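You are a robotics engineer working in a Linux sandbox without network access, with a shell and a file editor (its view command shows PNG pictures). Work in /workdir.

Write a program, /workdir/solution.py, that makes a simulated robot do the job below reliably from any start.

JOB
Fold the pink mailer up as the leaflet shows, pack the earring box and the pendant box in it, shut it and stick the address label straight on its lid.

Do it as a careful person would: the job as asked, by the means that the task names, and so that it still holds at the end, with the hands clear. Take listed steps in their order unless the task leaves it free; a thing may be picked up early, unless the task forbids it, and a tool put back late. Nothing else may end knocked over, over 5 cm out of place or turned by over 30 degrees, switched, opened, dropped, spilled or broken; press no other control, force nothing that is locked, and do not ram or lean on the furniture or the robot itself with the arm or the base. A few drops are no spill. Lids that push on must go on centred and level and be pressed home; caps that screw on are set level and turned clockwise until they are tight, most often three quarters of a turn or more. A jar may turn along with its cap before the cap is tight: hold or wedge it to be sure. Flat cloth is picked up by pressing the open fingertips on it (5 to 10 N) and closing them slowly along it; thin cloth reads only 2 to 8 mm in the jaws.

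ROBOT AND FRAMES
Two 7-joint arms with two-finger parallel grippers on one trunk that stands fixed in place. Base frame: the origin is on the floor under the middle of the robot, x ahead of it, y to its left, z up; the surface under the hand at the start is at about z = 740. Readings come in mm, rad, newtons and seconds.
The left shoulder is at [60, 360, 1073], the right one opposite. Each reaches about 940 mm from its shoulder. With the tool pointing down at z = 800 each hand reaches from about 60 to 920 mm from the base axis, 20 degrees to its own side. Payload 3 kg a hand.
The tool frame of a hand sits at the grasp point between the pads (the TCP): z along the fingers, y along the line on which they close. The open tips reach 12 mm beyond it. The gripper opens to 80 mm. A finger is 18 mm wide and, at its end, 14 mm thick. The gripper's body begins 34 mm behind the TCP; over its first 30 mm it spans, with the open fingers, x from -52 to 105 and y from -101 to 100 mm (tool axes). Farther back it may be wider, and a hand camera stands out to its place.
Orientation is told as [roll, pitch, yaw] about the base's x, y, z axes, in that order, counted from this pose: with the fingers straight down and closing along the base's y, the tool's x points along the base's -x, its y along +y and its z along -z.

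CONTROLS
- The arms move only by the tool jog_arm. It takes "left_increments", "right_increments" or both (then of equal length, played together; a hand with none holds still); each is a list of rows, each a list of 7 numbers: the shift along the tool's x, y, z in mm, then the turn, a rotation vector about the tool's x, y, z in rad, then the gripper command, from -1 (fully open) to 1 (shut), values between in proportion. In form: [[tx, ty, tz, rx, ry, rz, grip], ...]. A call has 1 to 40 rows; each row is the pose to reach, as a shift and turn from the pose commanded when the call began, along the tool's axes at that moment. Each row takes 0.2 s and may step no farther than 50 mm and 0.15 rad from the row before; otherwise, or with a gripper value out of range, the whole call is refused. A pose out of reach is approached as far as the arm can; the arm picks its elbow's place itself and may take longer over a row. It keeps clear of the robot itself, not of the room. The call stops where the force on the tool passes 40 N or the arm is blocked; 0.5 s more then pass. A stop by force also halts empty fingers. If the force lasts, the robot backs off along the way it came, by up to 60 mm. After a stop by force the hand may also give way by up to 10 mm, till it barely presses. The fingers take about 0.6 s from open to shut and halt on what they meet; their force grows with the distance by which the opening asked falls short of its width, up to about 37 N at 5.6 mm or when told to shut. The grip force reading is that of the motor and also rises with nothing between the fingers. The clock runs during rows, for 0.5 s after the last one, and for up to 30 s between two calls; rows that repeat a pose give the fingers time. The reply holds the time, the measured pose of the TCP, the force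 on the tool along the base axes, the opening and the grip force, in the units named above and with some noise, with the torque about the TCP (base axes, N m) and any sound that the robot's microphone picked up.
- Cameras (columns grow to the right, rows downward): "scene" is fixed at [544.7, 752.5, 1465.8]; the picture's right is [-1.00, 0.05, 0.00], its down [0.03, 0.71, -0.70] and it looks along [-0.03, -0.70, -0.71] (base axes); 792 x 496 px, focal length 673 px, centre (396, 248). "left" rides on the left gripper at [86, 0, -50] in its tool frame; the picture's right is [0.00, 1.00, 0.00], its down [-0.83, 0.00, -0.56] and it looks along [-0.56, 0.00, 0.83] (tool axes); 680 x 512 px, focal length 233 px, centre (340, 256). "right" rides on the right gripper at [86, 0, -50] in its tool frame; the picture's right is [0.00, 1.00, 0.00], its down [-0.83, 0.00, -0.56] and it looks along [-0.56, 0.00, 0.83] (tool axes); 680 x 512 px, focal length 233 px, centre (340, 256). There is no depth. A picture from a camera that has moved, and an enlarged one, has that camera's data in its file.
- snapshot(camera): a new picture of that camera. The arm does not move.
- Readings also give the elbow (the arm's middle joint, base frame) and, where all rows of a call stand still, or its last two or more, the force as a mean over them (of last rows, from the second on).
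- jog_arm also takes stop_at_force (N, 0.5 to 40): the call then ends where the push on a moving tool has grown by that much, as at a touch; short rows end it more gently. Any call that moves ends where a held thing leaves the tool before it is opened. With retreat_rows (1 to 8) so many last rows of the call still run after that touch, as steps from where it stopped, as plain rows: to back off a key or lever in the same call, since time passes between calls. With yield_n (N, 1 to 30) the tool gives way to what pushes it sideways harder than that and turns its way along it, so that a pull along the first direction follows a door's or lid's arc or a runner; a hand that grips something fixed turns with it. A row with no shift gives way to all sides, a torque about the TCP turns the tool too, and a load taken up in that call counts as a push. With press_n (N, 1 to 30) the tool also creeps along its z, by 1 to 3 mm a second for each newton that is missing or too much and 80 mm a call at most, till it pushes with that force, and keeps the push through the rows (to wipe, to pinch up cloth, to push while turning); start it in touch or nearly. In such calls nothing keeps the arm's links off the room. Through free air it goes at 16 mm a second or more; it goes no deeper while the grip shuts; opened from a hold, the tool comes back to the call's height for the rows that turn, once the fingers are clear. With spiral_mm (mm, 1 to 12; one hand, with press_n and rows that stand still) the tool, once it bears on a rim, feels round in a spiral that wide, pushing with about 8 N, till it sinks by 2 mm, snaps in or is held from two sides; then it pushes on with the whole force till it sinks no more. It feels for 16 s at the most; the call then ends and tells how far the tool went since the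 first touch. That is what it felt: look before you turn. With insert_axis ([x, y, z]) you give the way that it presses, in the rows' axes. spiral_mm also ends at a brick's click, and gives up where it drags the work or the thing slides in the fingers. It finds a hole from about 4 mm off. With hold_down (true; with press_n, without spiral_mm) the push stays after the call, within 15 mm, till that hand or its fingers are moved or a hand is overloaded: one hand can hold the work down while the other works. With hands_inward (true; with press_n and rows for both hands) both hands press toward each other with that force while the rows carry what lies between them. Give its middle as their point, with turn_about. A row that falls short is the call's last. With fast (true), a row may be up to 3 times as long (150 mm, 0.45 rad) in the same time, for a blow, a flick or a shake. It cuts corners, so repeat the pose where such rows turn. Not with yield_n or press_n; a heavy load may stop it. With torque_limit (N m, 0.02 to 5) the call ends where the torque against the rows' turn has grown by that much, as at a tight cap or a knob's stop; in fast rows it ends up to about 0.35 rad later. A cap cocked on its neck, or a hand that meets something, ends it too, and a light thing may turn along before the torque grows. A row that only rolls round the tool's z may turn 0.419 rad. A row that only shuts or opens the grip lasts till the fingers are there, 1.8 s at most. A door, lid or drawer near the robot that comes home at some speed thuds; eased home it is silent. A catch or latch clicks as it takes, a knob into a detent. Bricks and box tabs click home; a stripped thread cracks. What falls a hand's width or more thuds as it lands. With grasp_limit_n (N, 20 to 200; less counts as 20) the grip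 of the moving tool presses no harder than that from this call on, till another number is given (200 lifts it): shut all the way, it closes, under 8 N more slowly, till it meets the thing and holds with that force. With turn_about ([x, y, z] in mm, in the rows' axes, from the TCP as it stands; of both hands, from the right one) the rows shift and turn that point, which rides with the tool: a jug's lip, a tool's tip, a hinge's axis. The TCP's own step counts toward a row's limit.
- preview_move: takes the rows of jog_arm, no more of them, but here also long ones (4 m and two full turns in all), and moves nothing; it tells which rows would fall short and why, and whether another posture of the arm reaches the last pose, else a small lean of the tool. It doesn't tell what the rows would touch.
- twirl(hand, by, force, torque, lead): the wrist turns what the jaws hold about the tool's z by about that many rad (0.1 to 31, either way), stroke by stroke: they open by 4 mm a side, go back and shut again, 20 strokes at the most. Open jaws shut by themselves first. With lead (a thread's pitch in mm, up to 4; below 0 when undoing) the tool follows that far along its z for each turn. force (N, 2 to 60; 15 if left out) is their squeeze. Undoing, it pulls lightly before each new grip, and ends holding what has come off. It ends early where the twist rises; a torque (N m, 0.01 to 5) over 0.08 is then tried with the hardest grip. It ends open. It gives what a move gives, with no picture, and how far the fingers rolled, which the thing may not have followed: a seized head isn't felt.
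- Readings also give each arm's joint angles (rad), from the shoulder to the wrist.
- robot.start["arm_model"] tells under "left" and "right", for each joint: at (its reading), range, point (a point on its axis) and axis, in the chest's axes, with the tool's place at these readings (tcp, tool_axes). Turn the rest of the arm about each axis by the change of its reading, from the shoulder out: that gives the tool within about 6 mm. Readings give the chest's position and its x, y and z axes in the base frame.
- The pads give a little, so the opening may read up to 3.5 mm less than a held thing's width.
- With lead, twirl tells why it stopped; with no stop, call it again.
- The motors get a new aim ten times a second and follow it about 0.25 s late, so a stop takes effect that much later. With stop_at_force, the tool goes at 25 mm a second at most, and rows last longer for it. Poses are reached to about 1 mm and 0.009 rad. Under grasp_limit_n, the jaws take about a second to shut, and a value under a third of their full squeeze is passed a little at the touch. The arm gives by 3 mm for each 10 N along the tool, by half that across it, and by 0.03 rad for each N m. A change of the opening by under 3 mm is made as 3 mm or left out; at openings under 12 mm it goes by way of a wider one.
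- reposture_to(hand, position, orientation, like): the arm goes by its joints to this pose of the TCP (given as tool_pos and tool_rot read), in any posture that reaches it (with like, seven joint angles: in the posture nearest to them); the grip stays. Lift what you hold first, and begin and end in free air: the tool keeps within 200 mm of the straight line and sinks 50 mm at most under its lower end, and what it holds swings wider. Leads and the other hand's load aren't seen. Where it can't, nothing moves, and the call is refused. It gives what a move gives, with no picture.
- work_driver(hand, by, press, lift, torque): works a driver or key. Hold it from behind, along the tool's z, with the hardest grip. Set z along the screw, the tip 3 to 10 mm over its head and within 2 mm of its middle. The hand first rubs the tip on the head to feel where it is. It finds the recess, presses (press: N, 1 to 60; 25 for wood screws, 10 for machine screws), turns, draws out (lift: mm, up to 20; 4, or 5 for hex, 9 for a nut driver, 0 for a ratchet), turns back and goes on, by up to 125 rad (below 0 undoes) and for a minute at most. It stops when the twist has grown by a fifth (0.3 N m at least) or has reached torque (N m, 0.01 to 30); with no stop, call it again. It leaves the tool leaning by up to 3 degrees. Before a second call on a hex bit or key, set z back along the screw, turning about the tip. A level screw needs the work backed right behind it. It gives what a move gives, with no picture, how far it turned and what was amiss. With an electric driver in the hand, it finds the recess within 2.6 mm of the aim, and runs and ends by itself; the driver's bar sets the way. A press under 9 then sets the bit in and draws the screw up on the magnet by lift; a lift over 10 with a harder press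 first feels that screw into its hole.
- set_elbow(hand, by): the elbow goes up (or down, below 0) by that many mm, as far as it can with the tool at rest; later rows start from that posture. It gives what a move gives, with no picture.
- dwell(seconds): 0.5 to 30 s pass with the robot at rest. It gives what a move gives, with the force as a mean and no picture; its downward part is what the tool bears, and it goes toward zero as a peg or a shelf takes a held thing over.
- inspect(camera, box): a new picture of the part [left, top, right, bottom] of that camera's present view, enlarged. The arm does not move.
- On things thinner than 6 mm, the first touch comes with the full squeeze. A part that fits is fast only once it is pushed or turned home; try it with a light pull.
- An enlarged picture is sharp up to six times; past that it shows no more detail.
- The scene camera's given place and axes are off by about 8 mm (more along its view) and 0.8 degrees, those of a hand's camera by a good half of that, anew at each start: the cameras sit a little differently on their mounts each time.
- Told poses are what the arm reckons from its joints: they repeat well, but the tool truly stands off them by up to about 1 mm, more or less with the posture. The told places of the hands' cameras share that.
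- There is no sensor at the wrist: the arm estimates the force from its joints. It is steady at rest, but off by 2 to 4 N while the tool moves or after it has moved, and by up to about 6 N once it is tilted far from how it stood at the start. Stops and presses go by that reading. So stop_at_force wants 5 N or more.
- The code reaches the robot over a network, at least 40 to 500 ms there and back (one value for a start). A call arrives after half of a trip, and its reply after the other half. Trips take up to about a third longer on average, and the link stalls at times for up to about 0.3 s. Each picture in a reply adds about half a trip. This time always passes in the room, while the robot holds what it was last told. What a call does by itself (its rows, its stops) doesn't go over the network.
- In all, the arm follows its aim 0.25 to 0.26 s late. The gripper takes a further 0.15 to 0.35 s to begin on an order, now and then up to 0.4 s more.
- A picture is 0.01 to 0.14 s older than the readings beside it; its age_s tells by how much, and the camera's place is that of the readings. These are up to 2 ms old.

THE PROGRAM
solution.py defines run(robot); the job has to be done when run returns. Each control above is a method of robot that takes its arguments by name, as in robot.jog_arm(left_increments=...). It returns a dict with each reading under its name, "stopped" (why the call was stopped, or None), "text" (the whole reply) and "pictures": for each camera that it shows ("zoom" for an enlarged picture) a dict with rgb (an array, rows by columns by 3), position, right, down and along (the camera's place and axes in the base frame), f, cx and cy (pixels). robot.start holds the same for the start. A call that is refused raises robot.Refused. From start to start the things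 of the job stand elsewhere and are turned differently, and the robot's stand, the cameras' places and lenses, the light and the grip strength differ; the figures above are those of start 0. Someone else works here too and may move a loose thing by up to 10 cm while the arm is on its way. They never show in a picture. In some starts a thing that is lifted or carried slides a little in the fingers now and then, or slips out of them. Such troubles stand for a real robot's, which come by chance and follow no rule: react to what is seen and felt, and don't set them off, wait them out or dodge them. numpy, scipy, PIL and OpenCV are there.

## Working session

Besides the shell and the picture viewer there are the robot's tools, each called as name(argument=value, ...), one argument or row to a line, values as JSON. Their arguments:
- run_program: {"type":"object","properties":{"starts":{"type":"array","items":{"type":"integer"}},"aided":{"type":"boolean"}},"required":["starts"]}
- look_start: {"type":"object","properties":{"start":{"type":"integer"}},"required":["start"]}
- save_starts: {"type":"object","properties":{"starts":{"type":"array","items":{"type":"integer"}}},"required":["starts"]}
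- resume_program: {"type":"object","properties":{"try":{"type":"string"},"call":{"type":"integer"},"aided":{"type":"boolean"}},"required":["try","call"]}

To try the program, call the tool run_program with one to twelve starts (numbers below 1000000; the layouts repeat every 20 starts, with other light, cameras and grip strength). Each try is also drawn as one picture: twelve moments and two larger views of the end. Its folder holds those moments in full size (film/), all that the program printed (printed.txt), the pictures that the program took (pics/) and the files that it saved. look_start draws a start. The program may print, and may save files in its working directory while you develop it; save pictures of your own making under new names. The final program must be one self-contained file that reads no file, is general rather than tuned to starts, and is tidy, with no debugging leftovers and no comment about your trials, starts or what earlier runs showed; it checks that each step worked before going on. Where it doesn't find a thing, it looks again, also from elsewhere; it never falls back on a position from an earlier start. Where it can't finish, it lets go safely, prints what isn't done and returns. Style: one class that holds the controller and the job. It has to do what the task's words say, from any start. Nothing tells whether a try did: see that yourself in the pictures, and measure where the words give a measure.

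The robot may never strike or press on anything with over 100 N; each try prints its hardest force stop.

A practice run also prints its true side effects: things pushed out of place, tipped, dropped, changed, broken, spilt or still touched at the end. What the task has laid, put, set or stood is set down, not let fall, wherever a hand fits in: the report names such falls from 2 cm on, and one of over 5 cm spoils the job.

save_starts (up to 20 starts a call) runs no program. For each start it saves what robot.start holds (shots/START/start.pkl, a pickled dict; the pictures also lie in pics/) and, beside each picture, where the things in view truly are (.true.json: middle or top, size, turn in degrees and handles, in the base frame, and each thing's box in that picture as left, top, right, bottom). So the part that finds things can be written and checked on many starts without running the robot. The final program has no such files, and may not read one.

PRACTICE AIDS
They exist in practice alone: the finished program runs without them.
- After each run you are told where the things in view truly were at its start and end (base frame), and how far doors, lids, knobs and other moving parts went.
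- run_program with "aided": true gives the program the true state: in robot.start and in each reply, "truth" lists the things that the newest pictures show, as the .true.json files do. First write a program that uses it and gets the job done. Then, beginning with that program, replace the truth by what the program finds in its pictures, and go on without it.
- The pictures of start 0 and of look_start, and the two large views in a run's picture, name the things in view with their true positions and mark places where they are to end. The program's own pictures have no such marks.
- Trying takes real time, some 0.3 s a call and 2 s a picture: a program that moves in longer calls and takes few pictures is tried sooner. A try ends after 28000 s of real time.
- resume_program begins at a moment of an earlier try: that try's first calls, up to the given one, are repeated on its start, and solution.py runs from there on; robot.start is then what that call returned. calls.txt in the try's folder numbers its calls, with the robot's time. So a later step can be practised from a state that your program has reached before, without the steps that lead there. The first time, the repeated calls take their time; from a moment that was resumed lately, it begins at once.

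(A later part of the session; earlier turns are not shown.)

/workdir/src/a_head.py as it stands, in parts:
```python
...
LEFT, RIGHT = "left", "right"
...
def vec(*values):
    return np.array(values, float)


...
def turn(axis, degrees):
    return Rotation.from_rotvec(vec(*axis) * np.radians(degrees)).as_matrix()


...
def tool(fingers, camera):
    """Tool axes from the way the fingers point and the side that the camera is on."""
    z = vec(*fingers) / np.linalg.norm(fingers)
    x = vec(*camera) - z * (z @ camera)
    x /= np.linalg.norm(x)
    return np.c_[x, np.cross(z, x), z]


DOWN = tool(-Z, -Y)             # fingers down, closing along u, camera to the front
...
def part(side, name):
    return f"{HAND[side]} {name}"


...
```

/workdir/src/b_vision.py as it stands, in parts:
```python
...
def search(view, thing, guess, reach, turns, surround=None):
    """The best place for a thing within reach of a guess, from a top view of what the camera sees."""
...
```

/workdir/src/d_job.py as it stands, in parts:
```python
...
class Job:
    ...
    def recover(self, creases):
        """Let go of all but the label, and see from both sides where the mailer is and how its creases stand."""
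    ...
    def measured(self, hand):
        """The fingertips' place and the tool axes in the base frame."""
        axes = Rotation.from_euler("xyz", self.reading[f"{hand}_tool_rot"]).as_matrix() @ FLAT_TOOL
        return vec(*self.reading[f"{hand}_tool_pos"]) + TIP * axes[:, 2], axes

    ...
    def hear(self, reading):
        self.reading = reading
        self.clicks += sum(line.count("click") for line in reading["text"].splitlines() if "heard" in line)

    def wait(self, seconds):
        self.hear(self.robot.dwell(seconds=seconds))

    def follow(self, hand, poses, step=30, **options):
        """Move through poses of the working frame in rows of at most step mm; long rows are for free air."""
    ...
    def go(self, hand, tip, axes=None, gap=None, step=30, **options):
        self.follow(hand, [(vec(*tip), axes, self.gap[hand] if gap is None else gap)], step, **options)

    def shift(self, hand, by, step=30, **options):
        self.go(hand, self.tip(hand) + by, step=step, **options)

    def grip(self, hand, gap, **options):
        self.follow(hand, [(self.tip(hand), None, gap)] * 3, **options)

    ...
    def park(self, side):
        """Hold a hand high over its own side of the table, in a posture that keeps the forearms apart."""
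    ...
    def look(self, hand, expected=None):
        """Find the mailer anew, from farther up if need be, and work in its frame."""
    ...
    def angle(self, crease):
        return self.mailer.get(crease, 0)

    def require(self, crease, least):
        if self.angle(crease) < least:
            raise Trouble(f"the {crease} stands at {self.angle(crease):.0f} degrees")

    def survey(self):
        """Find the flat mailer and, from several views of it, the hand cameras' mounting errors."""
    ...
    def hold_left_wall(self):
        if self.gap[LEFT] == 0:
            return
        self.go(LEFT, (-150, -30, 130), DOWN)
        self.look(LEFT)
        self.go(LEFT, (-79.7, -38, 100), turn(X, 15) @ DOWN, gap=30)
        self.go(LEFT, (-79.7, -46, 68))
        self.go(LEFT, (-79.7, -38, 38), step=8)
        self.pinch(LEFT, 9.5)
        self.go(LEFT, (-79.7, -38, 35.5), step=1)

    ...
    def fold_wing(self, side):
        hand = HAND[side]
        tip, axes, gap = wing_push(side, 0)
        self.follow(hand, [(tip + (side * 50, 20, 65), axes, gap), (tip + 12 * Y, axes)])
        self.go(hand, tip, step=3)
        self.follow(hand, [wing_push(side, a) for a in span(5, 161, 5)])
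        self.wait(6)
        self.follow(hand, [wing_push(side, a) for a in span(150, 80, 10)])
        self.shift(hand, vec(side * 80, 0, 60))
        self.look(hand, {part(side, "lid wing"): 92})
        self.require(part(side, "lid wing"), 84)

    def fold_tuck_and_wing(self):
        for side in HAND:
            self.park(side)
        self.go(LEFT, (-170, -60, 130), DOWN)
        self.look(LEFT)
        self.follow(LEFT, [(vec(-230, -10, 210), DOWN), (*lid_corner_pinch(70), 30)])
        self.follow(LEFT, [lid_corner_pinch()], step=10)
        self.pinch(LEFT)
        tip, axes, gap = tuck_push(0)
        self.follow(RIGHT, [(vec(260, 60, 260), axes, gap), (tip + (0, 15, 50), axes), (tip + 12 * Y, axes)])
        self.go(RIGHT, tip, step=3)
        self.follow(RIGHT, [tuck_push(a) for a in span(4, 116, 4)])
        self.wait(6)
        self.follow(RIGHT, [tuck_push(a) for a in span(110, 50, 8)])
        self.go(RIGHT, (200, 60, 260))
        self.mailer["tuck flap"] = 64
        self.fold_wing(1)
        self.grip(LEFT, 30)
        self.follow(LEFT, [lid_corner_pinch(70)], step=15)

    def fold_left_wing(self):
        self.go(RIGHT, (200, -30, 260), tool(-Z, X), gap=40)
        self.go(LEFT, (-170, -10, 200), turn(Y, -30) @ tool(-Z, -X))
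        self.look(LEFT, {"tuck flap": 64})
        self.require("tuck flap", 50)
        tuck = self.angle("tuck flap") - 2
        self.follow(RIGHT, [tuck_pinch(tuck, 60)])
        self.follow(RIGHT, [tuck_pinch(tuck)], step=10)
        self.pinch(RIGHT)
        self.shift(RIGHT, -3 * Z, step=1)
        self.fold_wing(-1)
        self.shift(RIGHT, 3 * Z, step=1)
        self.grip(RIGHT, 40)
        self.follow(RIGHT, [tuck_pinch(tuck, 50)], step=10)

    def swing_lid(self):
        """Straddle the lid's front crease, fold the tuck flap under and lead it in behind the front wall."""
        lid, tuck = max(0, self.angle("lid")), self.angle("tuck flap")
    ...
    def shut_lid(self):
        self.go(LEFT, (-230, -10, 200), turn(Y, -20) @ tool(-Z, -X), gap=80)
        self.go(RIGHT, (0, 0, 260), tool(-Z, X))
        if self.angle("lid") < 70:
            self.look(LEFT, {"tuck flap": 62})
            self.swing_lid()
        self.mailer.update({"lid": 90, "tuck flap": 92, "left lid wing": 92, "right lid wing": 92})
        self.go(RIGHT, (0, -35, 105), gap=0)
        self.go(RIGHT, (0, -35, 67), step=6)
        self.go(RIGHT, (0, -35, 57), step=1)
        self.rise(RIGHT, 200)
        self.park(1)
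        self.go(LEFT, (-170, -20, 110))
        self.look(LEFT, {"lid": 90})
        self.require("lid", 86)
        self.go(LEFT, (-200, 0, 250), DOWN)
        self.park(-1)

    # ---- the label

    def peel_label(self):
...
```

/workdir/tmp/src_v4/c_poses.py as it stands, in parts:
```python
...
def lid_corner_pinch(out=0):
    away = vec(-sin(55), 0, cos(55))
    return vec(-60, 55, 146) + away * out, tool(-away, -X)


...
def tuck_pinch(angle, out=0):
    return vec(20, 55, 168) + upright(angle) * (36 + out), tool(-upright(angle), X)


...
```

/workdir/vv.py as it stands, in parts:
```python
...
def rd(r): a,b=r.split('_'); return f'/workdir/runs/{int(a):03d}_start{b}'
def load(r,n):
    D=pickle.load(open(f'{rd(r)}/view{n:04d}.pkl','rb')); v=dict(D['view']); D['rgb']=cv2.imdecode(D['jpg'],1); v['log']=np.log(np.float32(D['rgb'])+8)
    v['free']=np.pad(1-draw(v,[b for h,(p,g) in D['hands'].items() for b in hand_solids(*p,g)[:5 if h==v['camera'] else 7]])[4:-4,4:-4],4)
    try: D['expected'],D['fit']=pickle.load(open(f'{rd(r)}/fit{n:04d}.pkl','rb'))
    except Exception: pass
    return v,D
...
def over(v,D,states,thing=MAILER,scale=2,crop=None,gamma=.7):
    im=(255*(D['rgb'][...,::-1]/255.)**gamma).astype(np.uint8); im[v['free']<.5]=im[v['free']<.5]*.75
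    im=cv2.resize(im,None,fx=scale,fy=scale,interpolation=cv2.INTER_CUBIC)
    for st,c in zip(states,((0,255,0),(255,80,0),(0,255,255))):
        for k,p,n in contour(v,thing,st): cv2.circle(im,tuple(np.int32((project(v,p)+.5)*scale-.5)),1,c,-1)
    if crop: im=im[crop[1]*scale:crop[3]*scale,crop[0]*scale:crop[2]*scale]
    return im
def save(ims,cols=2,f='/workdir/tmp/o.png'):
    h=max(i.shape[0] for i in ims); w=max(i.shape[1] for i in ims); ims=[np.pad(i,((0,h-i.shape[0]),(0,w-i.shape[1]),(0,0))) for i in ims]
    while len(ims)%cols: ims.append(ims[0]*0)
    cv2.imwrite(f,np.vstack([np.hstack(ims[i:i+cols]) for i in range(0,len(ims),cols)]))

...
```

```bash
cd /workdir && python3 - <<'E'
s=open('src/d_job.py').read()
def rep(a,b):
    global s
    assert s.count(a)==1,(s.count(a),a)
    s=s.replace(a,b)
rep('''        self.reading = reading
        self.clicks +=''','''        self.reading = reading
        for hand in self.aim:
            if f"({hand} hand)" in (reading["stopped"] or ""):
                self.aim[hand] = self.measured(hand)
        self.clicks +=''')
rep('''    def require(self, crease, least):
''','''    def require(self, crease, least):
        """Make sure that a crease stays bent so far; before giving up, look at it from elsewhere."""
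        if self.angle(crease) < least:
            self.recover([crease])
''')
rep('''            return
        self.go(LEFT, (-150, -30, 130), DOWN)
''','''            return
        self.park(-1)
        self.go(LEFT, (-150, -30, 130), DOWN)
''')
rep('''        self.shift(hand, vec(side * 80, 0, 60))
        self.look(hand, {part(side, "lid wing"): 92})
        self.require(part(side, "lid wing"), 84)
''','''        self.shift(hand, vec(side * 80, 0, 60))

    def check_flaps(self, side):
        """Look down on the upright lid, so that its wings stand out against the table."""
        self.go(LEFT, (-230, -10, 200), turn(Y, -20) @ tool(-Z, -X), gap=80)
        self.go(RIGHT, (0, 10, 260), DOWN, gap=80)
        self.look(RIGHT, {part(side, "lid wing"): 92, "tuck flap": 58})
        self.require(part(side, "lid wing"), 84)
''')
rep('''        self.mailer["tuck flap"] = 64
        self.fold_wing(1)
        self.grip(LEFT, 30)
        self.follow(LEFT, [lid_corner_pinch(70)], step=15)
''','''        self.fold_wing(1)
        self.go(RIGHT, (200, 10, 260), DOWN)
        self.grip(LEFT, 30)
        self.follow(LEFT, [lid_corner_pinch(70)], step=15)
        self.check_flaps(1)
        self.require("tuck flap", 48)
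''')
rep('''        self.go(RIGHT, (200, -30, 260), tool(-Z, X), gap=40)
        self.go(LEFT, (-170, -10, 200), turn(Y, -30) @ tool(-Z, -X))
        self.look(LEFT, {"tuck flap": 64})
        self.require("tuck flap", 50)
        tuck = self.angle("tuck flap") - 2
''','''        self.go(RIGHT, (20, -30, 260), tool(-Z, X), gap=40)
        self.go(LEFT, (-230, -10, 200), turn(Y, -20) @ tool(-Z, -X))
        self.look(LEFT, {"tuck flap": 58})
        tuck = self.angle("tuck flap") - 2
''')
rep('''        self.follow(RIGHT, [tuck_pinch(tuck, 50)], step=10)
''','''        self.follow(RIGHT, [tuck_pinch(tuck, 50)], step=10)
        self.go(RIGHT, (20, -30, 260), tool(-Z, X))
        self.check_flaps(-1)
''')
rep('''self.look(LEFT, {"tuck flap": 62})''','''self.look(LEFT, {"tuck flap": 58})''')
open('src/d_job.py','w').write(s)
E
./mk2 87_440 15 18
```

```text
resume 087_start440 call 405
```

resume_program(
  try="087_start440",
  call=405,
  aided=true,
)

```text
start 440: the program ran to its end; ended at 872 s after 76 calls; force stops 0; side effects: none; picture: runs/088_start440/film.png
truly, at the start (base frame, mm): pink mailer middle [499.0, -15.0, 741.0], turned -111.0 degrees; earring box middle [484.0, 326.0, 760.0], turned -101.0 degrees; pink mailer inside top [503.0, -16.0, 743.0], turned -111.0 degrees; pendant box middle [592.0, 306.0, 760.0], turned -101.0 degrees; address label middle [504.0, -295.0, 815.0], turned -115.0 degrees; pink mailer right wall top middle [447.0, -153.0, 741.0], turned to 0.0 degrees (shut 90.0, open 0.0); pink mailer right inner wall middle [436.0, -185.0, 741.0], turned to 0.0 degrees (shut 90.0, open 0.0); label feeder middle [543.0, -313.0, 777.0], turned -115.0 degrees; pink mailer right outer wall middle [459.0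, -122.0, 741.0], turned to -0.0 degrees (shut 90.0, open 0.0); pink mailer right back ear middle [541.0, -141.0, 741.0], turned to 0.0 degrees (shut 90.0, open 0.0); pink mailer right front ear middle [385.0, -83.0, 741.0], turned to -0.0 degrees (shut 90.0, open 0.0); pink mailer right lid wing middle [623.0, -162.0, 741.0], turned to 0.0 degrees (shut 90.0, open 0.0); pink mailer back wall middle [579.0, -45.0, 741.0], turned to -0.0 degrees (shut 90.0, open 0.0); order board middle [543.0, 315.0, 745.0], turned -101.0 degrees; pink mailer left inner wall middle [563.0, 155.0, 741.0], turned to 0.0 degrees (shut 90.0, open 0.0); pink mailer left wall top middle [551.0, 124.0, 741.0], turned to 0.0 degrees (shut 90.0, open 0.0)
truly, at the end (base frame, mm): address label middle [504.0, -295.0, 815.0], turned -115.0 degrees; label feeder middle [543.0, -313.0, 777.0], turned -115.0 degrees; order board middle [543.0, 315.0, 745.0], turned -101.0 degrees; pink mailer left wall top middle [519.0, 115.0, 802.0], turned to 92.6 degrees (shut 90.0, open 0.0); pink mailer left outer wall middle [519.0, 118.0, 772.0], turned to 89.6 degrees (shut 90.0, open 0.0); pink mailer left lid wing middle [521.0, 105.0, 778.0], turned to 93.4 degrees (shut 90.0, open 0.0); pink mailer left inner wall middle [519.0, 111.0, 772.0], turned to 86.7 degrees (shut 90.0, open 0.0); pink mailer right wall top middle [519.0, -45.0, 803.0], turned to 89.2 degrees (shut 90.0, open 0.0); pink mailer lid middle [520.0, 35.0, 800.0], turned to 91.5 degrees (shut 90.0, open 0.0); pink mailer right outer wall middle [519.0, -49.0, 772.0], turned to 89.5 degrees (shut 90.0, open 0.0); pink mailer right inner wall middle [519.0, -42.0, 773.0], turned to 90.1 degrees (shut 90.0, open 0.0); pink mailer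 right lid wing middle [521.0, -37.0, 778.0], turned to 91.1 degrees (shut 90.0, open 0.0); pink mailer front wall middle [465.0, 35.0, 772.0], turned to 89.4 degrees (shut 90.0, open 0.0); pink mailer back wall middle [573.0, 35.0, 772.0], turned to 91.0 degrees (shut 90.0, open 0.0)
truly, parts that move: pink mailer right wall top turns from 90 (shut) to 0 (open) degrees: 0 at the start, -0.2 to 99.4 on the way, 89.2 at the end; pink mailer right inner wall turns from 90 (shut) to 0 (open) degrees: 0 at the start, 0 to 98 on the way, 90.1 at the end; pink mailer right outer wall turns from 90 (shut) to 0 (open) degrees: -0 at the start, -0 to 90.5 on the way, 89.5 at the end; pink mailer right back ear turns from 90 (shut) to 0 (open) degrees: 0 at the start, 0 to 145 on the way, 89.5 at the end; pink mailer right front ear turns from 90 (shut) to 0 (open) degrees: -0 at the start, -27.9 to 147.7 on the way, 89.5 at the end; pink mailer right lid wing turns from 90 (shut) to 0 (open) degrees: 0 at the start, 0 to 155.3 on the way, 91.1 at the end; pink mailer back wall turns from 90 (shut) to 0 (open) degrees: -0 at the start, -0 to 91.3 on the way, 91 at the end; pink mailer left inner wall turns from 90 (shut) to 0 (open) degrees: 0 at the start, 0 to 99.1 on the way, 86.7 at the end
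The mailer is folded, packed, shut and labelled.
```

```bash
cd /workdir; ./lv 88_440 'L#|STOP|short|RECOVER|PRINT' 200; cat > /tmp/k.py <<'E'
from vv import *
import re
ims=[]
for l in open(rd('88_440')+'/log.txt'):
    m=re.search(r'L#(\d+) check_flaps',l)
    if m:
        v,D=load('88_440',int(m[1])); ims.append(over(v,D,[D['fit'][0]],scale=2,crop=(180,60,500,360)))
save(ims)
E
./k
```

```text
 L#413 fold_tuck_and_wing:1264 l sh0.89 (519.7,34.2,-90.3)±0.2 err[0.7 -0.8 -0.3] tilt0 liw=91±3/87
 L#435 check_flaps:1257,fold_tuck_and_wing:1279 r sh0.92 (520.4,35.5,-90.4)±0.3 err[-0.6 -0.5 -0.4] tilt0 l=3±1/0 tf*=55±0/56 liw=91±3/87 rlw*=91±1/91 rwt=93±3/89
 L#439 fold_left_wing:1285 l sh0.94 (520.7,34.0,-90.3)±0.3 err[-0.3 -2. -0.3] tilt0 tf*=57±1/56 low=86±2/90 liw=91±3/87 rwt=93±3/89
 L#457 check_flaps:1257,fold_left_wing:1296 r sh0.91 (520.4,34.8,-90.4)±0.3 err[-0.6 -0.2 -0.4] tilt0 tf*=55±1/56 llw*=95±1/94 liw=90±2/87 rwt=92±3/89
 L#461 shut_lid:1316 l sh0.91 (521.2,33.6,-90.2)±0.3 err[0.2 -1.4 -0.2] tilt0 tf*=55±1/56 low=85±2/90 liw=90±3/87 rwt=93±3/89
 L#478 shut_lid:1325 l sh0.93 (519.3,32.8,-90.0)±0.3 err[0.3 -2.2 -0. ] tilt0 l*=89±0/92 tf=92±3/88 liw=90±3/87
PRINT The mailer is folded, packed, shut and labelled.
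```

View /workdir/tmp/o.png

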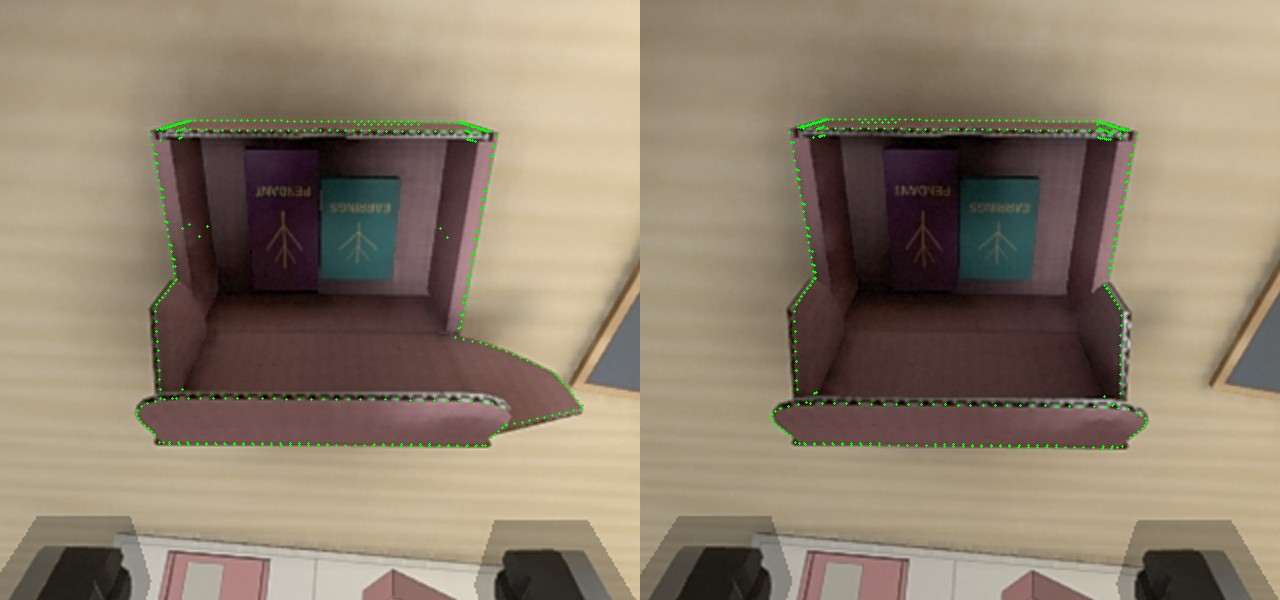

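```bash
cd /workdir && cat mk2 && wc -l src/*.py && cat src/a_head.py
```

```text
#!/usr/bin/env python3
"""./mk2 final | ./mk2 [LAST] | ./mk2 RUN_START FIRST [LAST]"""
import sys,pickle,glob
src=''.join(open(f).read() for f in sorted(glob.glob('src/[a-d]_*.py'))); a=sys.argv[1:]
X=''
if a[:1]==['x']: a=a[1:]; X=open('/tmp/x.py').read()
if a!=['final']:
    r,first,last=None,0,99
    if len(a)==1: last=int(a[0])
    elif a:
        run,st=a[0].split('_'); d=f'runs/{int(run):03d}_start{st}'; first=int(a[1]); r=pickle.load(open(d+'/states.pkl','rb'))[first]; print('resume',d[5:],'call',r[0])
        if len(a)>2: last=int(a[2])
    src+=f'\nRESUME={r!r}\nFIRST,LAST={first},{last}\n'+open('src/dev.py').read()+X
compile(src,'s','exec'); open('solution.py','w').write(src)
  194 src/a_head.py
  221 src/b_vision.py
  145 src/c_poses.py
  844 src/d_job.py
   85 src/dev.py
 1489 total
"""Fold the pink mailer, pack the two jewellery boxes, shut it and stick the label on.

Work is planned in the frame of the thing at hand: u to its right, v to its back and z up from
the table, in mm and degrees.  A pose is (fingertip, tool axes) or (fingertip, tool axes, opening).
Things are found by fitting their outlines to the hand cameras' pictures.
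"""
import re
from contextlib import suppress
from functools import partial

import cv2
import numpy as np
from scipy.spatial.transform import Rotation

LEFT, RIGHT = "left", "right"
HAND = {-1: LEFT, 1: RIGHT}
X, Y, Z = np.eye(3)
TABLE = 740.0
TIP = 12.0                      # the fingertips' reach beyond the TCP
FACING = -90.0                  # yaw of a thing whose front faces the robot
FLAT_TOOL = np.diag([-1.0, 1.0, -1.0])
POSTURE = np.array([-0.1, -0.31, 0.17, 2.56, 0.07, 0.89, 0.0])     # joint angles of a parked arm
LOWEST_YAW = {LEFT: -262.0, RIGHT: -88.0}   # each wrist reaches one full turn from here


class Trouble(Exception):
    """A step did not go as planned."""


class Stopped(Trouble):
    """A hand met more force than the arm allows."""


# ---------------------------------------------------------------- geometry

def vec(*values):
    return np.array(values, float)


def sin(degrees):
    return np.sin(np.radians(degrees))


def cos(degrees):
    return np.cos(np.radians(degrees))


def heading(degrees):
    return vec(cos(degrees), sin(degrees))


def turn(axis, degrees):
    return Rotation.from_rotvec(vec(*axis) * np.radians(degrees)).as_matrix()


def span(first, last, step):
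    """Even steps from first to last, both included."""
    return np.linspace(first, last, int(np.ceil(abs(last - first) / step)) + 1)


def tool(fingers, camera):
    """Tool axes from the way the fingers point and the side that the camera is on."""
    z = vec(*fingers) / np.linalg.norm(fingers)
    x = vec(*camera) - z * (z @ camera)
    x /= np.linalg.norm(x)
    return np.c_[x, np.cross(z, x), z]


DOWN = tool(-Z, -Y)             # fingers down, closing along u, camera to the front


def split(hand, axes):
    """Tool axes as a tilt and a yaw within the wrist's range, for blending orientations."""
    normal = np.cross(-Z, axes[:, 2])
    size = np.linalg.norm(normal)
    tilt = normal * np.arctan2(size, -axes[2, 2]) / max(size, 1e-9)
    level = Rotation.from_rotvec(-tilt).as_matrix() @ axes @ FLAT_TOOL
    lowest = np.radians(LOWEST_YAW[hand])
    return np.r_[tilt, (np.arctan2(level[1, 0], level[0, 0]) - lowest) % (2 * np.pi) + lowest]


def join(parts):
    return (Rotation.from_rotvec(parts[:3]) * Rotation.from_rotvec(Z * parts[3])).as_matrix() @ FLAT_TOOL


def between(hand, start, end, step):
    """Poses from one to another in rows of at most step mm; long rows turn faster, too."""
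    before, after, way = split(hand, start[1]), split(hand, end[1]), end[0] - start[0]
    count = int(np.ceil(max(1, np.linalg.norm(way) / step - 1e-6, np.linalg.norm(after - before) / (0.1 if step < 40 else 0.14))))
    return [(start[0] + way * share, join(before + (after - before) * share), end[2])
            for share in np.arange(1, count + 1) / count]


# ---------------------------------------------------------------- shapes
# A shape is a tree of flat panels, name -> (parent, point on the hinge, hinge axis, outline).
# Its state holds x, y, z and yaw, and an angle for each panel; that of the base is the whole thing's pitch.

def rectangle(u0, u1, v0, v1):
    return [(u0, v0), (u1, v0), (u1, v1), (u0, v1)]


def shape(name, colour, thickness, panels):
    """Adds each panel's sides, which of them are bare cut edges, and points along them."""
    sides, rims = {}, {}
    for key, (*_, outline) in panels.items():
        hinges = [(point, axis) for other, (parent, point, axis, _) in panels.items() if parent and key in (other, parent)]
        corners = np.c_[outline, np.zeros(len(outline))]
        sides[key], rim = [], []
        for a, b in zip(corners, np.roll(corners, -1, 0)):
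            cut = bool(hinges) and all(np.abs(np.cross([a - point, b - point], axis)).max() > 1 for point, axis in hinges)
            length = np.linalg.norm(b - a)
            count = max(1, int(length / 4))
            sides[key].append(cut)
            rim += [np.r_[a + (b - a) * (k + 0.5) / count, (b - a) / length, cut] for k in range(count)]
        rims[key] = np.array(rim)
    return dict(name=name, colour=colour, half=thickness / 2, panels=panels, cuts=sides, rims=rims)


def slab(name, colour, width, length, thickness):
    outline = rectangle(-width / 2, width / 2, -length / 2, length / 2)
    return dict(shape(name, colour, thickness, {"base": (None, 0 * Y, X, outline)}), width=width)


def part(side, name):
    return f"{HAND[side]} {name}"


def mailer_panels():
    ear = [(80, 58), (130, 58), (130, 97.3), (105, 111.5), (80, 113.3)]
    wing = [(73, 117), (79, 118), (93, 125), (105.5, 135.5), (124.5, 161), (124.5, 195.5), (73, 213.5)]
    tuck = [(68, 221), (68, 253), (66, 261), (61, 268.5), (54, 273.3), (46, 275)]
    panels = {
        "base": (None, 54.4 * Y, X, rectangle(-83, 83, -54.4, 54.4)),
        "front wall": ("base", -54.4 * Y, -X, rectangle(-80, 80, -115.5, -54.4)),
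        "back wall": ("base", 54.4 * Y, X, rectangle(-80, 80, 54.4, 116)),
        "lid": ("back wall", 116 * Y, X, rectangle(-73, 73, 116, 220.5)),
        "tuck flap": ("lid", 221 * Y, X, tuck + [(-u, v) for u, v in tuck[::-1]]),
    }
    for side in HAND:
        for name, parent, hinge, outline in (
                ("front ear", "front wall", 80, [(u, -v) for u, v in ear]),
                ("back ear", "back wall", 80, ear),
                ("lid wing", "lid", 73, wing),
                ("outer wall", "base", 83, rectangle(83, 144, -55.7, 55.7)),
                ("wall top", part(side, "outer wall"), 144, rectangle(144, 150.7, -51.5, 51.5)),
                ("inner wall", part(side, "wall top"), 150.7,
                 [(150.7, -51.5), (210.8, -48.5), (210.8, 48.5), (150.7, 51.5)])):
            panels[part(side, name)] = (parent, side * hinge * X, -side * Y, [(side * u, v) for u, v in outline])
    return panels


MAILER = shape("mailer", "pink", 3, mailer_panels())
WALL_PARTS = ("outer wall", "wall top", "inner wall")
HINGE_RANGES = {"base": (-45, 1), "left front ear": (-30, 125), "right front ear": (-30, 125)}
EARRING_BOX = slab("earring box", "teal", 48, 62, 12)       # the coloured lids only
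PENDANT_BOX = slab("pendant box", "purple", 44, 85, 12)
LABEL = slab("label", "white", 61, 81, 0)                   # blur widens it against the dark feeder
LOOSE_LABEL = slab("label", "pale", 60, 80, 0)              # against the mailer or the table
FEEDER_TOP = shape("feeder", "not slate", 0, {"base": (None, 0 * Y, X, rectangle(-60, 60, -14, 100))})
LABEL_PLACE = 21.0              # how far right of the lid's middle the leaflet shows the label
BOX_LID_HEIGHT = 12.0           # the middle of a jewellery box's lid over its underside
BOARD_HEIGHT, FEEDER_HEIGHT, LID_HEIGHT = 11.0, 75.0, 64.5


def middle(state):
    return vec(state["x"], state["y"], state["z"])


def placed(thing, state):
    """Axes and origin of every panel, in the base frame."""
    frames = {}
    for key, (parent, point, axis, _) in thing["panels"].items():
        axes, origin = frames[parent] if parent else (turn(Z, state["yaw"]), middle(state))
        fold = turn(axis, state.get(key, 0))
        frames[key] = axes @ fold, origin + axes @ (point - fold @ point)
    return frames


def solids(thing, state):
    """The corners of every panel, in the base frame."""
    return [np.array([(u, v, z) for u, v in thing["panels"][key][3] for z in (-thing["half"], thing["half"])])
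            @ axes.T + origin for key, (axes, origin) in placed(thing, state).items()]


def hand_solids(tip, axes, gap):
    """Points on the parts of a hand, a little enlarged: fingers, body, wrist and last the camera's bracket."""
    g = gap / 2
    boxes = [(-11, 11, g - 2, g + 17, -2, 22), (-12, 12, g - 2, g + 29, 20, 46),
             (-11, 11, -g - 17, 2 - g, -2, 22), (-12, 12, -g - 29, 2 - g, 20, 46),
             (-23, 23, -103, 103, 44, 125), (-52, 52, -52, 52, 120, 320), (-54, 116, -20, 20, 54, 112)]
    grids = [np.mgrid[x0:x1:5j, y0:y1:5j, -d0:-d1:5j] for x0, x1, y0, y1, d0, d1 in boxes]
    return [grid.reshape(3, -1).T @ axes.T + tip for grid in grids]
```

```bash
cd /workdir && cat src/b_vision.py
```

```text
# ---------------------------------------------------------------- vision

# colour -> (weights of log red, green and blue; least step at an edge; level over the background)
COLOURS = {"pink": ((1, -1.5, 0.5), 0.14, 0.16), "purple": ((1, -1.5, 0.5), 0.25, 0.58),
           "teal": ((-1, 1.5, -0.5), 0.25, 0.3), "white": ((0.33, 0.33, 0.33), 0.3, -0.4),
           "pale": ((-1, 1, 0), 0.08, 0.05), "not slate": ((3.3, -1.15, -1.15), 0.5, -1.3)}


def channel(view, colour):
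    return view["log"] @ np.float32(COLOURS[colour][0])


def mount(view, error):
    """Correct a view's camera by a shift (mm) and a turn (degrees) in its own axes."""
    position, axes = view["told"]
    view["position"], view["axes"] = position + axes @ error[:3], axes @ turn(error[3:], 1)


def seen_in(view, origin, axes):
    """A view with its camera told in another frame."""
    return dict(view, position=(view["position"] - origin) @ axes, axes=axes.T @ view["axes"])


def project(view, points):
    local = (points - view["position"]) @ view["axes"]
    return view["centre"] + view["f"] * local[..., :2] / np.maximum(local[..., 2:], 5)


def sample(picture, pixels):
    """Values between pixels; zero beyond the picture."""
    pixels = np.float32(np.clip(pixels, -9, 9999))
    return cv2.remap(picture, pixels[..., 0], pixels[..., 1], cv2.INTER_LINEAR)


def fill(size, polygons, values=None):
    """Paint convex polygons in turn."""
    mask = np.zeros(size, np.uint8)
    for polygon, value in zip(polygons, values or [1] * len(polygons)):
        if len(polygon):
            cv2.fillConvexPoly(mask, cv2.convexHull(np.int32(np.round(polygon * 16))), value, cv2.LINE_8, 4)
    return np.float32(mask)


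def draw(view, bodies, values=None):
    """The silhouette of convex bodies in a view."""
    ahead = [body[(body - view["position"]) @ view["axes"][:, 2] > 12] for body in bodies]
    return fill(view["log"].shape[:2], [project(view, body) for body in ahead], values)


def render(view, thing, state):
    """Where a view should show the thing's colour: its panels from far to near, less their cut edges."""
    bodies, values = [], []
    panels = zip(solids(thing, state), thing["cuts"].values())
    for solid, cuts in sorted(panels, key=lambda p: 2 * p[0][:, 2].mean() - np.linalg.norm(p[0].mean(0) - view["position"])):
        near = int((view["position"] - solid[0]) @ (solid[1] - solid[0]) > 0)
        bodies += [np.roll(solid, -2 * k, 0)[:4] for k in range(len(cuts))] + [solid[near::2]]
        values += [int(not cut) for cut in cuts] + [1]
    return draw(view, bodies, values)


def evidence(view, colour):
    """+1 where a view shows the colour, -1 where it shows something else, 0 where it is blind."""
    level = view["background"] @ COLOURS[colour][0] + COLOURS[colour][2]
    return np.float32(np.clip((channel(view, colour) - level) * 10, -1, 1) * view["free"])


def contour(view, thing, state):
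    """Points of the thing's rims at which its colour ends in a view: panels, places, outward normals."""
    mask, found = render(view, thing, state), []
    for key, (axes, origin) in placed(thing, state).items():
        rims = thing["rims"][key]
        points = rims[:, :3] @ axes.T + origin
        pixels = project(view, points)
        along = project(view, points + rims[:, 3:6] @ axes.T) - pixels
        normals = along[:, ::-1] * (1, -1) / (np.linalg.norm(along, axis=1, keepdims=True) + 1e-9)
        face = thing["half"] * axes[:, 2] * np.sign((view["position"] - origin) @ axes[:, 2])
        for outward in (normals, -normals):
            farther = ((project(view, points + face) - pixels) * outward).sum(1) > 0
            rim = points + face * np.where(farther | (rims[:, 6] > 0), 1, -1)[:, None]
            across = project(view, rim)[:, None] + outward[:, None] * vec(-3, -1.5, 1.5, 3)[:, None]
            inside = sample(mask, across) > 0.5
            keep = inside[:, :2].all(1) & ~inside[:, 2:].any(1) & (sample(view["free"], across).min(1) > 0.9)
            found += [(key, p, n) for p, n in zip(rim[keep], outward[keep])]
    return found


def edge_offsets(picture, pixels, normals, reach, least_step):
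    """How far along each normal the picture falls off, to a fraction of a pixel, and whether it does."""
    steps = np.arange(-reach - 3, reach + 3.1, 0.5)
    line = pixels[:, None] + normals[:, None] * steps[:, None]
    beside = (normals[:, ::-1] * (1, -1))[:, None]
    profile = np.mean([sample(picture, line + beside * k) for k in (-1, 0, 1)], 0)
    fall = cv2.filter2D(profile, -1, np.r_[np.ones(6), 0, -np.ones(6)][None])[:, 6:-6]
    steps = steps[6:-6]
    best = (fall * np.exp(-(steps / reach) ** 2 / 2)).argmax(1)
    window = np.take_along_axis(profile, best[:, None] + np.arange(13), 1)
    high, low = window[:, :3].mean(1), window[:, -3:].mean(1)
    share = np.clip((window[:, 1:-1] - low[:, None]) / np.maximum(high - low, 0.01)[:, None], -0.2, 1.2)
    return steps[best] + share.sum(1) / 2 - 2.75, (high - low > least_step) & (best > 0) & (best < len(steps) - 1)


def motion(thing, state, key, panels, points):
    """How points on the given panels move for one mm or degree of a state variable."""
    if key in ("x", "y", "z"):
        return np.eye(3)["xyz".index(key)]
    if key == "yaw":
        return np.radians(np.cross(Z, points - middle(state)))
    axes, origin = placed(thing, state)[key]
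    carried = {key}
    for name, (parent, *_) in thing["panels"].items():
        if parent in carried:
            carried.add(name)
    _, point, axis, _ = thing["panels"][key]
    moves = np.array([panel in carried for panel in panels])
    return np.radians(np.cross(axes @ axis, points - origin - axes @ point)) * moves[:, None]


def fit(views, thing, guess, slack, mounts=None, reaches=(16, 10, 6, 4, 3, 3)):
    """Fit a thing's silhouette to the views, varying the state variables in slack by about that much.

    With mounts, the cameras' mounting errors are fitted too.  Returns the state, the uncertainty of
    each variable and the share of the silhouette that the worst view bears out.
    """
    keys, cameras = list(slack), list(mounts or ())
    spread = np.r_[[slack[key] for key in keys], [5, 5, 5, 0.6, 0.6, 0.6] * len(cameras)]
    pictures = [channel(view, thing["colour"]) for view in views]
    state, change = dict(guess), np.zeros(len(spread))
    for reach in reaches:
        slopes, misses, owners = [], [], []
        for number, (view, picture) in enumerate(zip(views, pictures)):
            rim = contour(view, thing, state)
            if len(rim) < 12:
                return guess, slack, 0.0
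            panels, points, normals = (np.array(column) for column in zip(*rim))
            offsets, seen = edge_offsets(picture, project(view, points), normals, reach, COLOURS[thing["colour"]][1])
            local = (points - view["position"]) @ view["axes"]
            pull = np.c_[normals, -(normals * local[:, :2]).sum(1) / local[:, 2]] * view["f"] / local[:, 2:]
            columns = [(motion(thing, state, key, panels, points) * (pull @ view["axes"].T)).sum(1) for key in keys]
            columns += [np.c_[-pull, np.radians(np.cross(pull, local))] * (view["camera"] == camera)
                        for camera in cameras]
            slopes.append(np.column_stack(columns))
            misses.append(np.where(seen, offsets, 1e3))
            owners += [number] * len(rim)
        slopes, misses, step = np.vstack(slopes), np.concatenate(misses), np.zeros(len(spread))
        for power in (1, 1, 2, 2):
            weights = (1 + ((misses - slopes @ step) / max(0.6, reach / 6)) ** 2) ** -power * (misses < 1e3)
            normal = slopes.T @ (slopes * weights[:, None]) + np.diag(spread ** -2.0)
            step = np.linalg.solve(normal, slopes.T @ (weights * misses) - change / spread ** 2)
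        change += step
        state.update({key: guess.get(key, 0) + delta for key, delta in zip(keys, change)})
        for camera, error in zip(cameras, change[len(keys):].reshape(-1, 6)):
            mounts[camera] = error.copy()
            for view in views:
                if view["camera"] == camera:
                    mount(view, error)
    borne_out = np.bincount(owners, np.abs(misses - slopes @ step) < 1.5) / np.bincount(owners)
    return state, dict(zip(keys, np.sqrt(np.diag(np.linalg.inv(normal))))), borne_out.min()


def best_fit(*fits):
    return max(fits, key=lambda found: found[2])


def scan(views, thing, state, key, angles):
    """The hinge angle at which the silhouette agrees best with the views; ties go to the expected one."""
    pictures = [evidence(view, thing["colour"]) for view in views]

    def score(angle):
        agreement = sum((render(view, thing, {**state, key: angle}) * picture).sum() for view, picture in zip(views, pictures))
        return agreement - 2 * abs(angle - state[key])
    return max([state[key], *angles], key=score)


def search(view, thing, guess, reach, turns, surround=None):
    """The best place for a thing within reach of a guess, from a top view of what the camera sees."""
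    cell, size = 3.0, 110 if thing is MAILER else 45
    eye, level = view["position"], guess["z"] + thing["half"]
    count = size + int(reach / cell)
    grid = np.stack(np.meshgrid(*[np.arange(-count, count + 1) * cell] * 2, [level]), -1)[:, :, 0]
    ground = sample(evidence(view, (surround or thing)["colour"]), project(view, grid + (guess["x"], guess["y"], 0)))

    def shadow(body, state):
        cast = [eye + (points - eye) * (level - eye[2]) / np.minimum(points[:, 2:] - eye[2], -20)
                for points in solids(body, state)]
        return fill((2 * size + 1,) * 2, [(points[:, :2] - (state["x"], state["y"])) / cell + size for points in cast])

    best = -np.inf, guess
    for yaw in guess["yaw"] + turns:
        state = dict(guess, yaw=yaw)
        inside = shadow(thing, state)
        around = (shadow(surround, state) if surround else cv2.dilate(inside, np.ones((9, 9)))) * (1 - inside)
        scores = cv2.matchTemplate(ground, inside / inside.sum() - around / around.sum(), cv2.TM_CCORR)
        _, score, _, (column, row) = cv2.minMaxLoc(scores)
        if score > best[0]:
            best = score, dict(state, x=guess["x"] + (column + size - count) * cell,
                               y=guess["y"] + (row + size - count) * cell)
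    return best[1]


def locate(view, thing, guess, reach, **slack):
    """A jewellery box or the label at a guess, else within reach of it; None if it is not there."""
    slack = dict(x=15, y=15, yaw=15, **slack)
    state, _, share = fit([view], thing, guess, slack)
    if share < 0.75:
        turns = np.arange(-180, 180, 5) if thing is LABEL else np.arange(-90, 90, 5)
        guess = search(view, thing, guess, reach, turns, FEEDER_TOP if thing is LABEL else None)
        state, _, share = best_fit((state, _, share), fit([view], thing, guess, slack))
    return state if share > 0.45 else None


def table_edge(views):
    """The x at which the darker floor gives way to the table."""
    grid = np.stack(np.meshgrid(range(250, 450), range(-450, 450, 4), [TABLE]), -1)[:, :, 0]
    rise = 0
    for view in views:
        pixels = project(view, grid)
        light, seen = sample(view["log"], pixels).mean(2), sample(view["free"], pixels) > 0.9
        rise += (np.clip(light[:, 4:] - light[:, :-4], -0.3, 0.3) * seen[:, 4:] * seen[:, :-4]).sum(0)
    return 252.0 + rise.argmax()
```

```bash
cd /workdir && cat src/c_poses.py; head -c 28000 src/d_job.py | head -5
```

```text
# ---------------------------------------------------------------- hand poses on the mailer

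CORNER = vec(83, 1.5)           # an outer wall's hinge, as (distance from the middle, height)


def sink(axes):
    """How far a tilted fingertip reaches below its middle."""
    return 8.5 * abs(axes[2, 0])


def finger_face(hinge, outward, camera, lean, gap=0):
    """Poses that put a shut finger's back, or an open hand's outer pad, so far out from a hinge and up."""
    tilt = turn(np.cross(outward, Z), lean)
    middle = hinge + tilt @ outward * (-gap / 2 if gap else 13)
    return lambda out, up: (middle + outward * out + Z * up, tilt @ tool(-Z, camera), gap)


def flap_arc(reach, bite, angle):
    """Where a finger's face carries a flap at this angle, the edge lying bite above the fingertip."""
    point = reach * heading(angle) - (0, bite) if angle < 90 else (reach - bite) * heading(angle)
    return point + 1.5 * heading(angle - 90) + (0, 1.5)


def ear_axes(side, end, wall, ear):
    """The foot of an ear's hinge, the way up the hinge and the way along the ear; end is -1 at the front."""
    up, inward = vec(0, end * cos(wall), sin(wall)), vec(0, -end * sin(wall), cos(wall))
    return vec(side * 80, end * 54.4, 1.5), up, side * X * cos(ear) + inward * sin(ear)


def front_ear_pinch(side, wall, ear, out=0):
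    foot, up, along = ear_axes(side, -1, wall, ear)
    return foot + up * (39 + out) + along * 40, tool(-up, along)


EAR_TIP, EAR_TOP = (9, 39, 50), (39, 35, 38)    # grips on a back ear: way up its hinge, way along it, slant


def back_ear_pinch(grip, wall, ear, out=0):
    """The pinch that cranks the back wall up by its right ear; above the crease it bears down to anchor that."""
    height, reach, slant = grip
    foot, up, along = ear_axes(1, 1, wall, ear)
    away = up * cos(slant) + along * sin(slant)
    bear = np.clip((wall + np.degrees(np.arctan2(reach + 5, height + 5)) - 70) / 4, 0, 2)
    return foot + up * height + along * reach + away * out - bear * Z, tool(-away, along)


def back_ear_push(ear, out=0):
    """The open hand's inner finger against the right ear of the standing back wall."""
    foot, up, along = ear_axes(1, 1, 90, ear)
    axes, normal = turn(X, 20) @ DOWN, vec(sin(ear), cos(ear), 0)
    clear = 1.5 + out + 9 * abs(axes[:, 0] @ normal) + 7 * abs(axes[:, 1] @ normal)
    return foot + up * 38 + along * 40 + normal * clear + 47 * X, axes, 80


def roll_pose(side, wall, curl, gap, v, pitch, out=0):
    """The inner pad carries the inner wall's edge, with the outer wall and the curl at these angles."""
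    joint = CORNER + 61 * heading(wall) + 6.7 * heading(wall + curl / 2)
    angle, axes = wall + curl, turn(X, pitch) @ DOWN
    if angle < 90:
        pad = joint + 59.5 * heading(angle) + (14, -12)
    elif angle < 180:
        pad = joint + 47.5 * heading(angle) + (14, 0)
    else:
        pad = joint + 33.5 * heading(angle)
    s, z = pad + 1.5 * heading(angle - 90) + (gap / 2 + out, sink(axes) * (angle > 90))
    return vec(side * s, v, z), axes, gap


def roll_path(side, keys, v, pitch):
    """Roll poses through keys of (outer wall, curl, opening)."""
    poses = []
    for first, last in zip(keys, keys[1:]):
        wall, curl, gap = np.abs(vec(*last) - first)
        count = int(np.ceil(max(2 * wall + curl, gap) / 7))
        poses += [roll_pose(side, *key, v, pitch) for key in np.linspace(first, last, count + 1)[1:]]
    return poses


def wall_push(side, wall, height, gap, lean, out=0):
    """The outer pad on an outer wall, so far up from its hinge, with the hand leaning outward."""
    pad = CORNER + height * heading(wall)
    if wall < 90 - lean:
        pad += 8 * heading(wall) - 8 * heading(90 - lean)
    s, z = pad + 1.5 * heading(wall - 90) - heading(-lean) * gap / 2 + (out, 0)
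    return vec(side * s, -10, z), turn(Y, side * lean) @ turn(X, 6) @ DOWN, gap


def flap_push(hinge, flat, angle, reach, axes):
    """Shut fingertips on the outside of a flap of the upright lid, which folds toward the front."""
    along, normal = flat * cos(angle) - Y * sin(angle), flat * sin(angle) + Y * cos(angle)
    clear = 1.5 + 9 * abs(axes[:, 0] @ normal) + 14 * abs(axes[:, 1] @ normal)
    return hinge + along * reach + normal * clear, axes, 0


def wing_push(side, angle):
    tilt, swing = np.interp(angle, [0, 90, 160], [55, 47, 26]), np.interp(angle, [0, 160], [-15, 25])
    away = vec(side * cos(swing) * cos(tilt), -sin(swing) * cos(tilt), sin(tilt))
    return flap_push(vec(side * 73, 55, 122), side * X, angle, 36, tool(-away, -Z))


def tuck_push(angle):
    reach = np.interp(angle, [90, 130], [36, 44])
    return flap_push(vec(35, 55, 168), Z, angle, reach, turn(Y, 8) @ tool(-Z, X))


def lid_corner_pinch(out=0):
    away = vec(-sin(55), 0, cos(55))
    return vec(-60, 55, 146) + away * out, tool(-away, -X)


def upright(angle):
    """The way that tips from straight up toward the front by an angle."""
    return vec(0, -sin(angle), cos(angle))


def tuck_pinch(angle, out=0):
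    return vec(20, 55, 168) + upright(angle) * (36 + out), tool(-upright(angle), X)


def lid_straddle(lid, tuck, lean, on_lid=False):
    """The open hand over the lid's front crease: the front finger on the tuck flap, or the rear one on the lid."""
    gap, reach = 44, 36
    crease, across = vec(0, 54.6, 63) + 105 * upright(lid), upright(lean + 90)
    if on_lid:
        tip = crease - reach * upright(lid) + 1.5 * upright(lid - 90) + across * gap / 2
    else:
        beyond = 14 * (lid + tuck - lean < 90)
        tip = (crease + 1.5 * upright(lid + tuck - 90) + (reach + beyond) * upright(lid + tuck)
               - across * (gap / 2 + beyond))
    return tip, tool(-upright(lean), X), gap


LABEL_TILT = turn(X, -40)       # the label's axes in the pinch, its held end up and to the front
LABEL_AWAY = LABEL_TILT @ vec(-sin(50), -cos(50), 0)
LABEL_AXES = tool(-LABEL_AWAY, LABEL_TILT @ vec(cos(50), -sin(50), 0))
LABEL_HOLD = vec(8, 27, 0)      # the label's middle from the fingertips, in the label's axes


def label_pinch(tip, slip):
    """The pose that has a label that slipped in the pinch where a well held one would be with this fingertip."""
    back = LABEL_TILT @ turn(Z, -slip["yaw"])
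    return (tip + LABEL_TILT @ LABEL_HOLD - back @ (LABEL_HOLD + vec(slip["x"], slip["y"], 0)),
            back @ LABEL_TILT.T @ LABEL_AXES)


# ---------------------------------------------------------------- the job

class Job:
    RAISE_PLACE = (517, 30, -80)
    ROLL_PLACE = (460, 80, -105)
```

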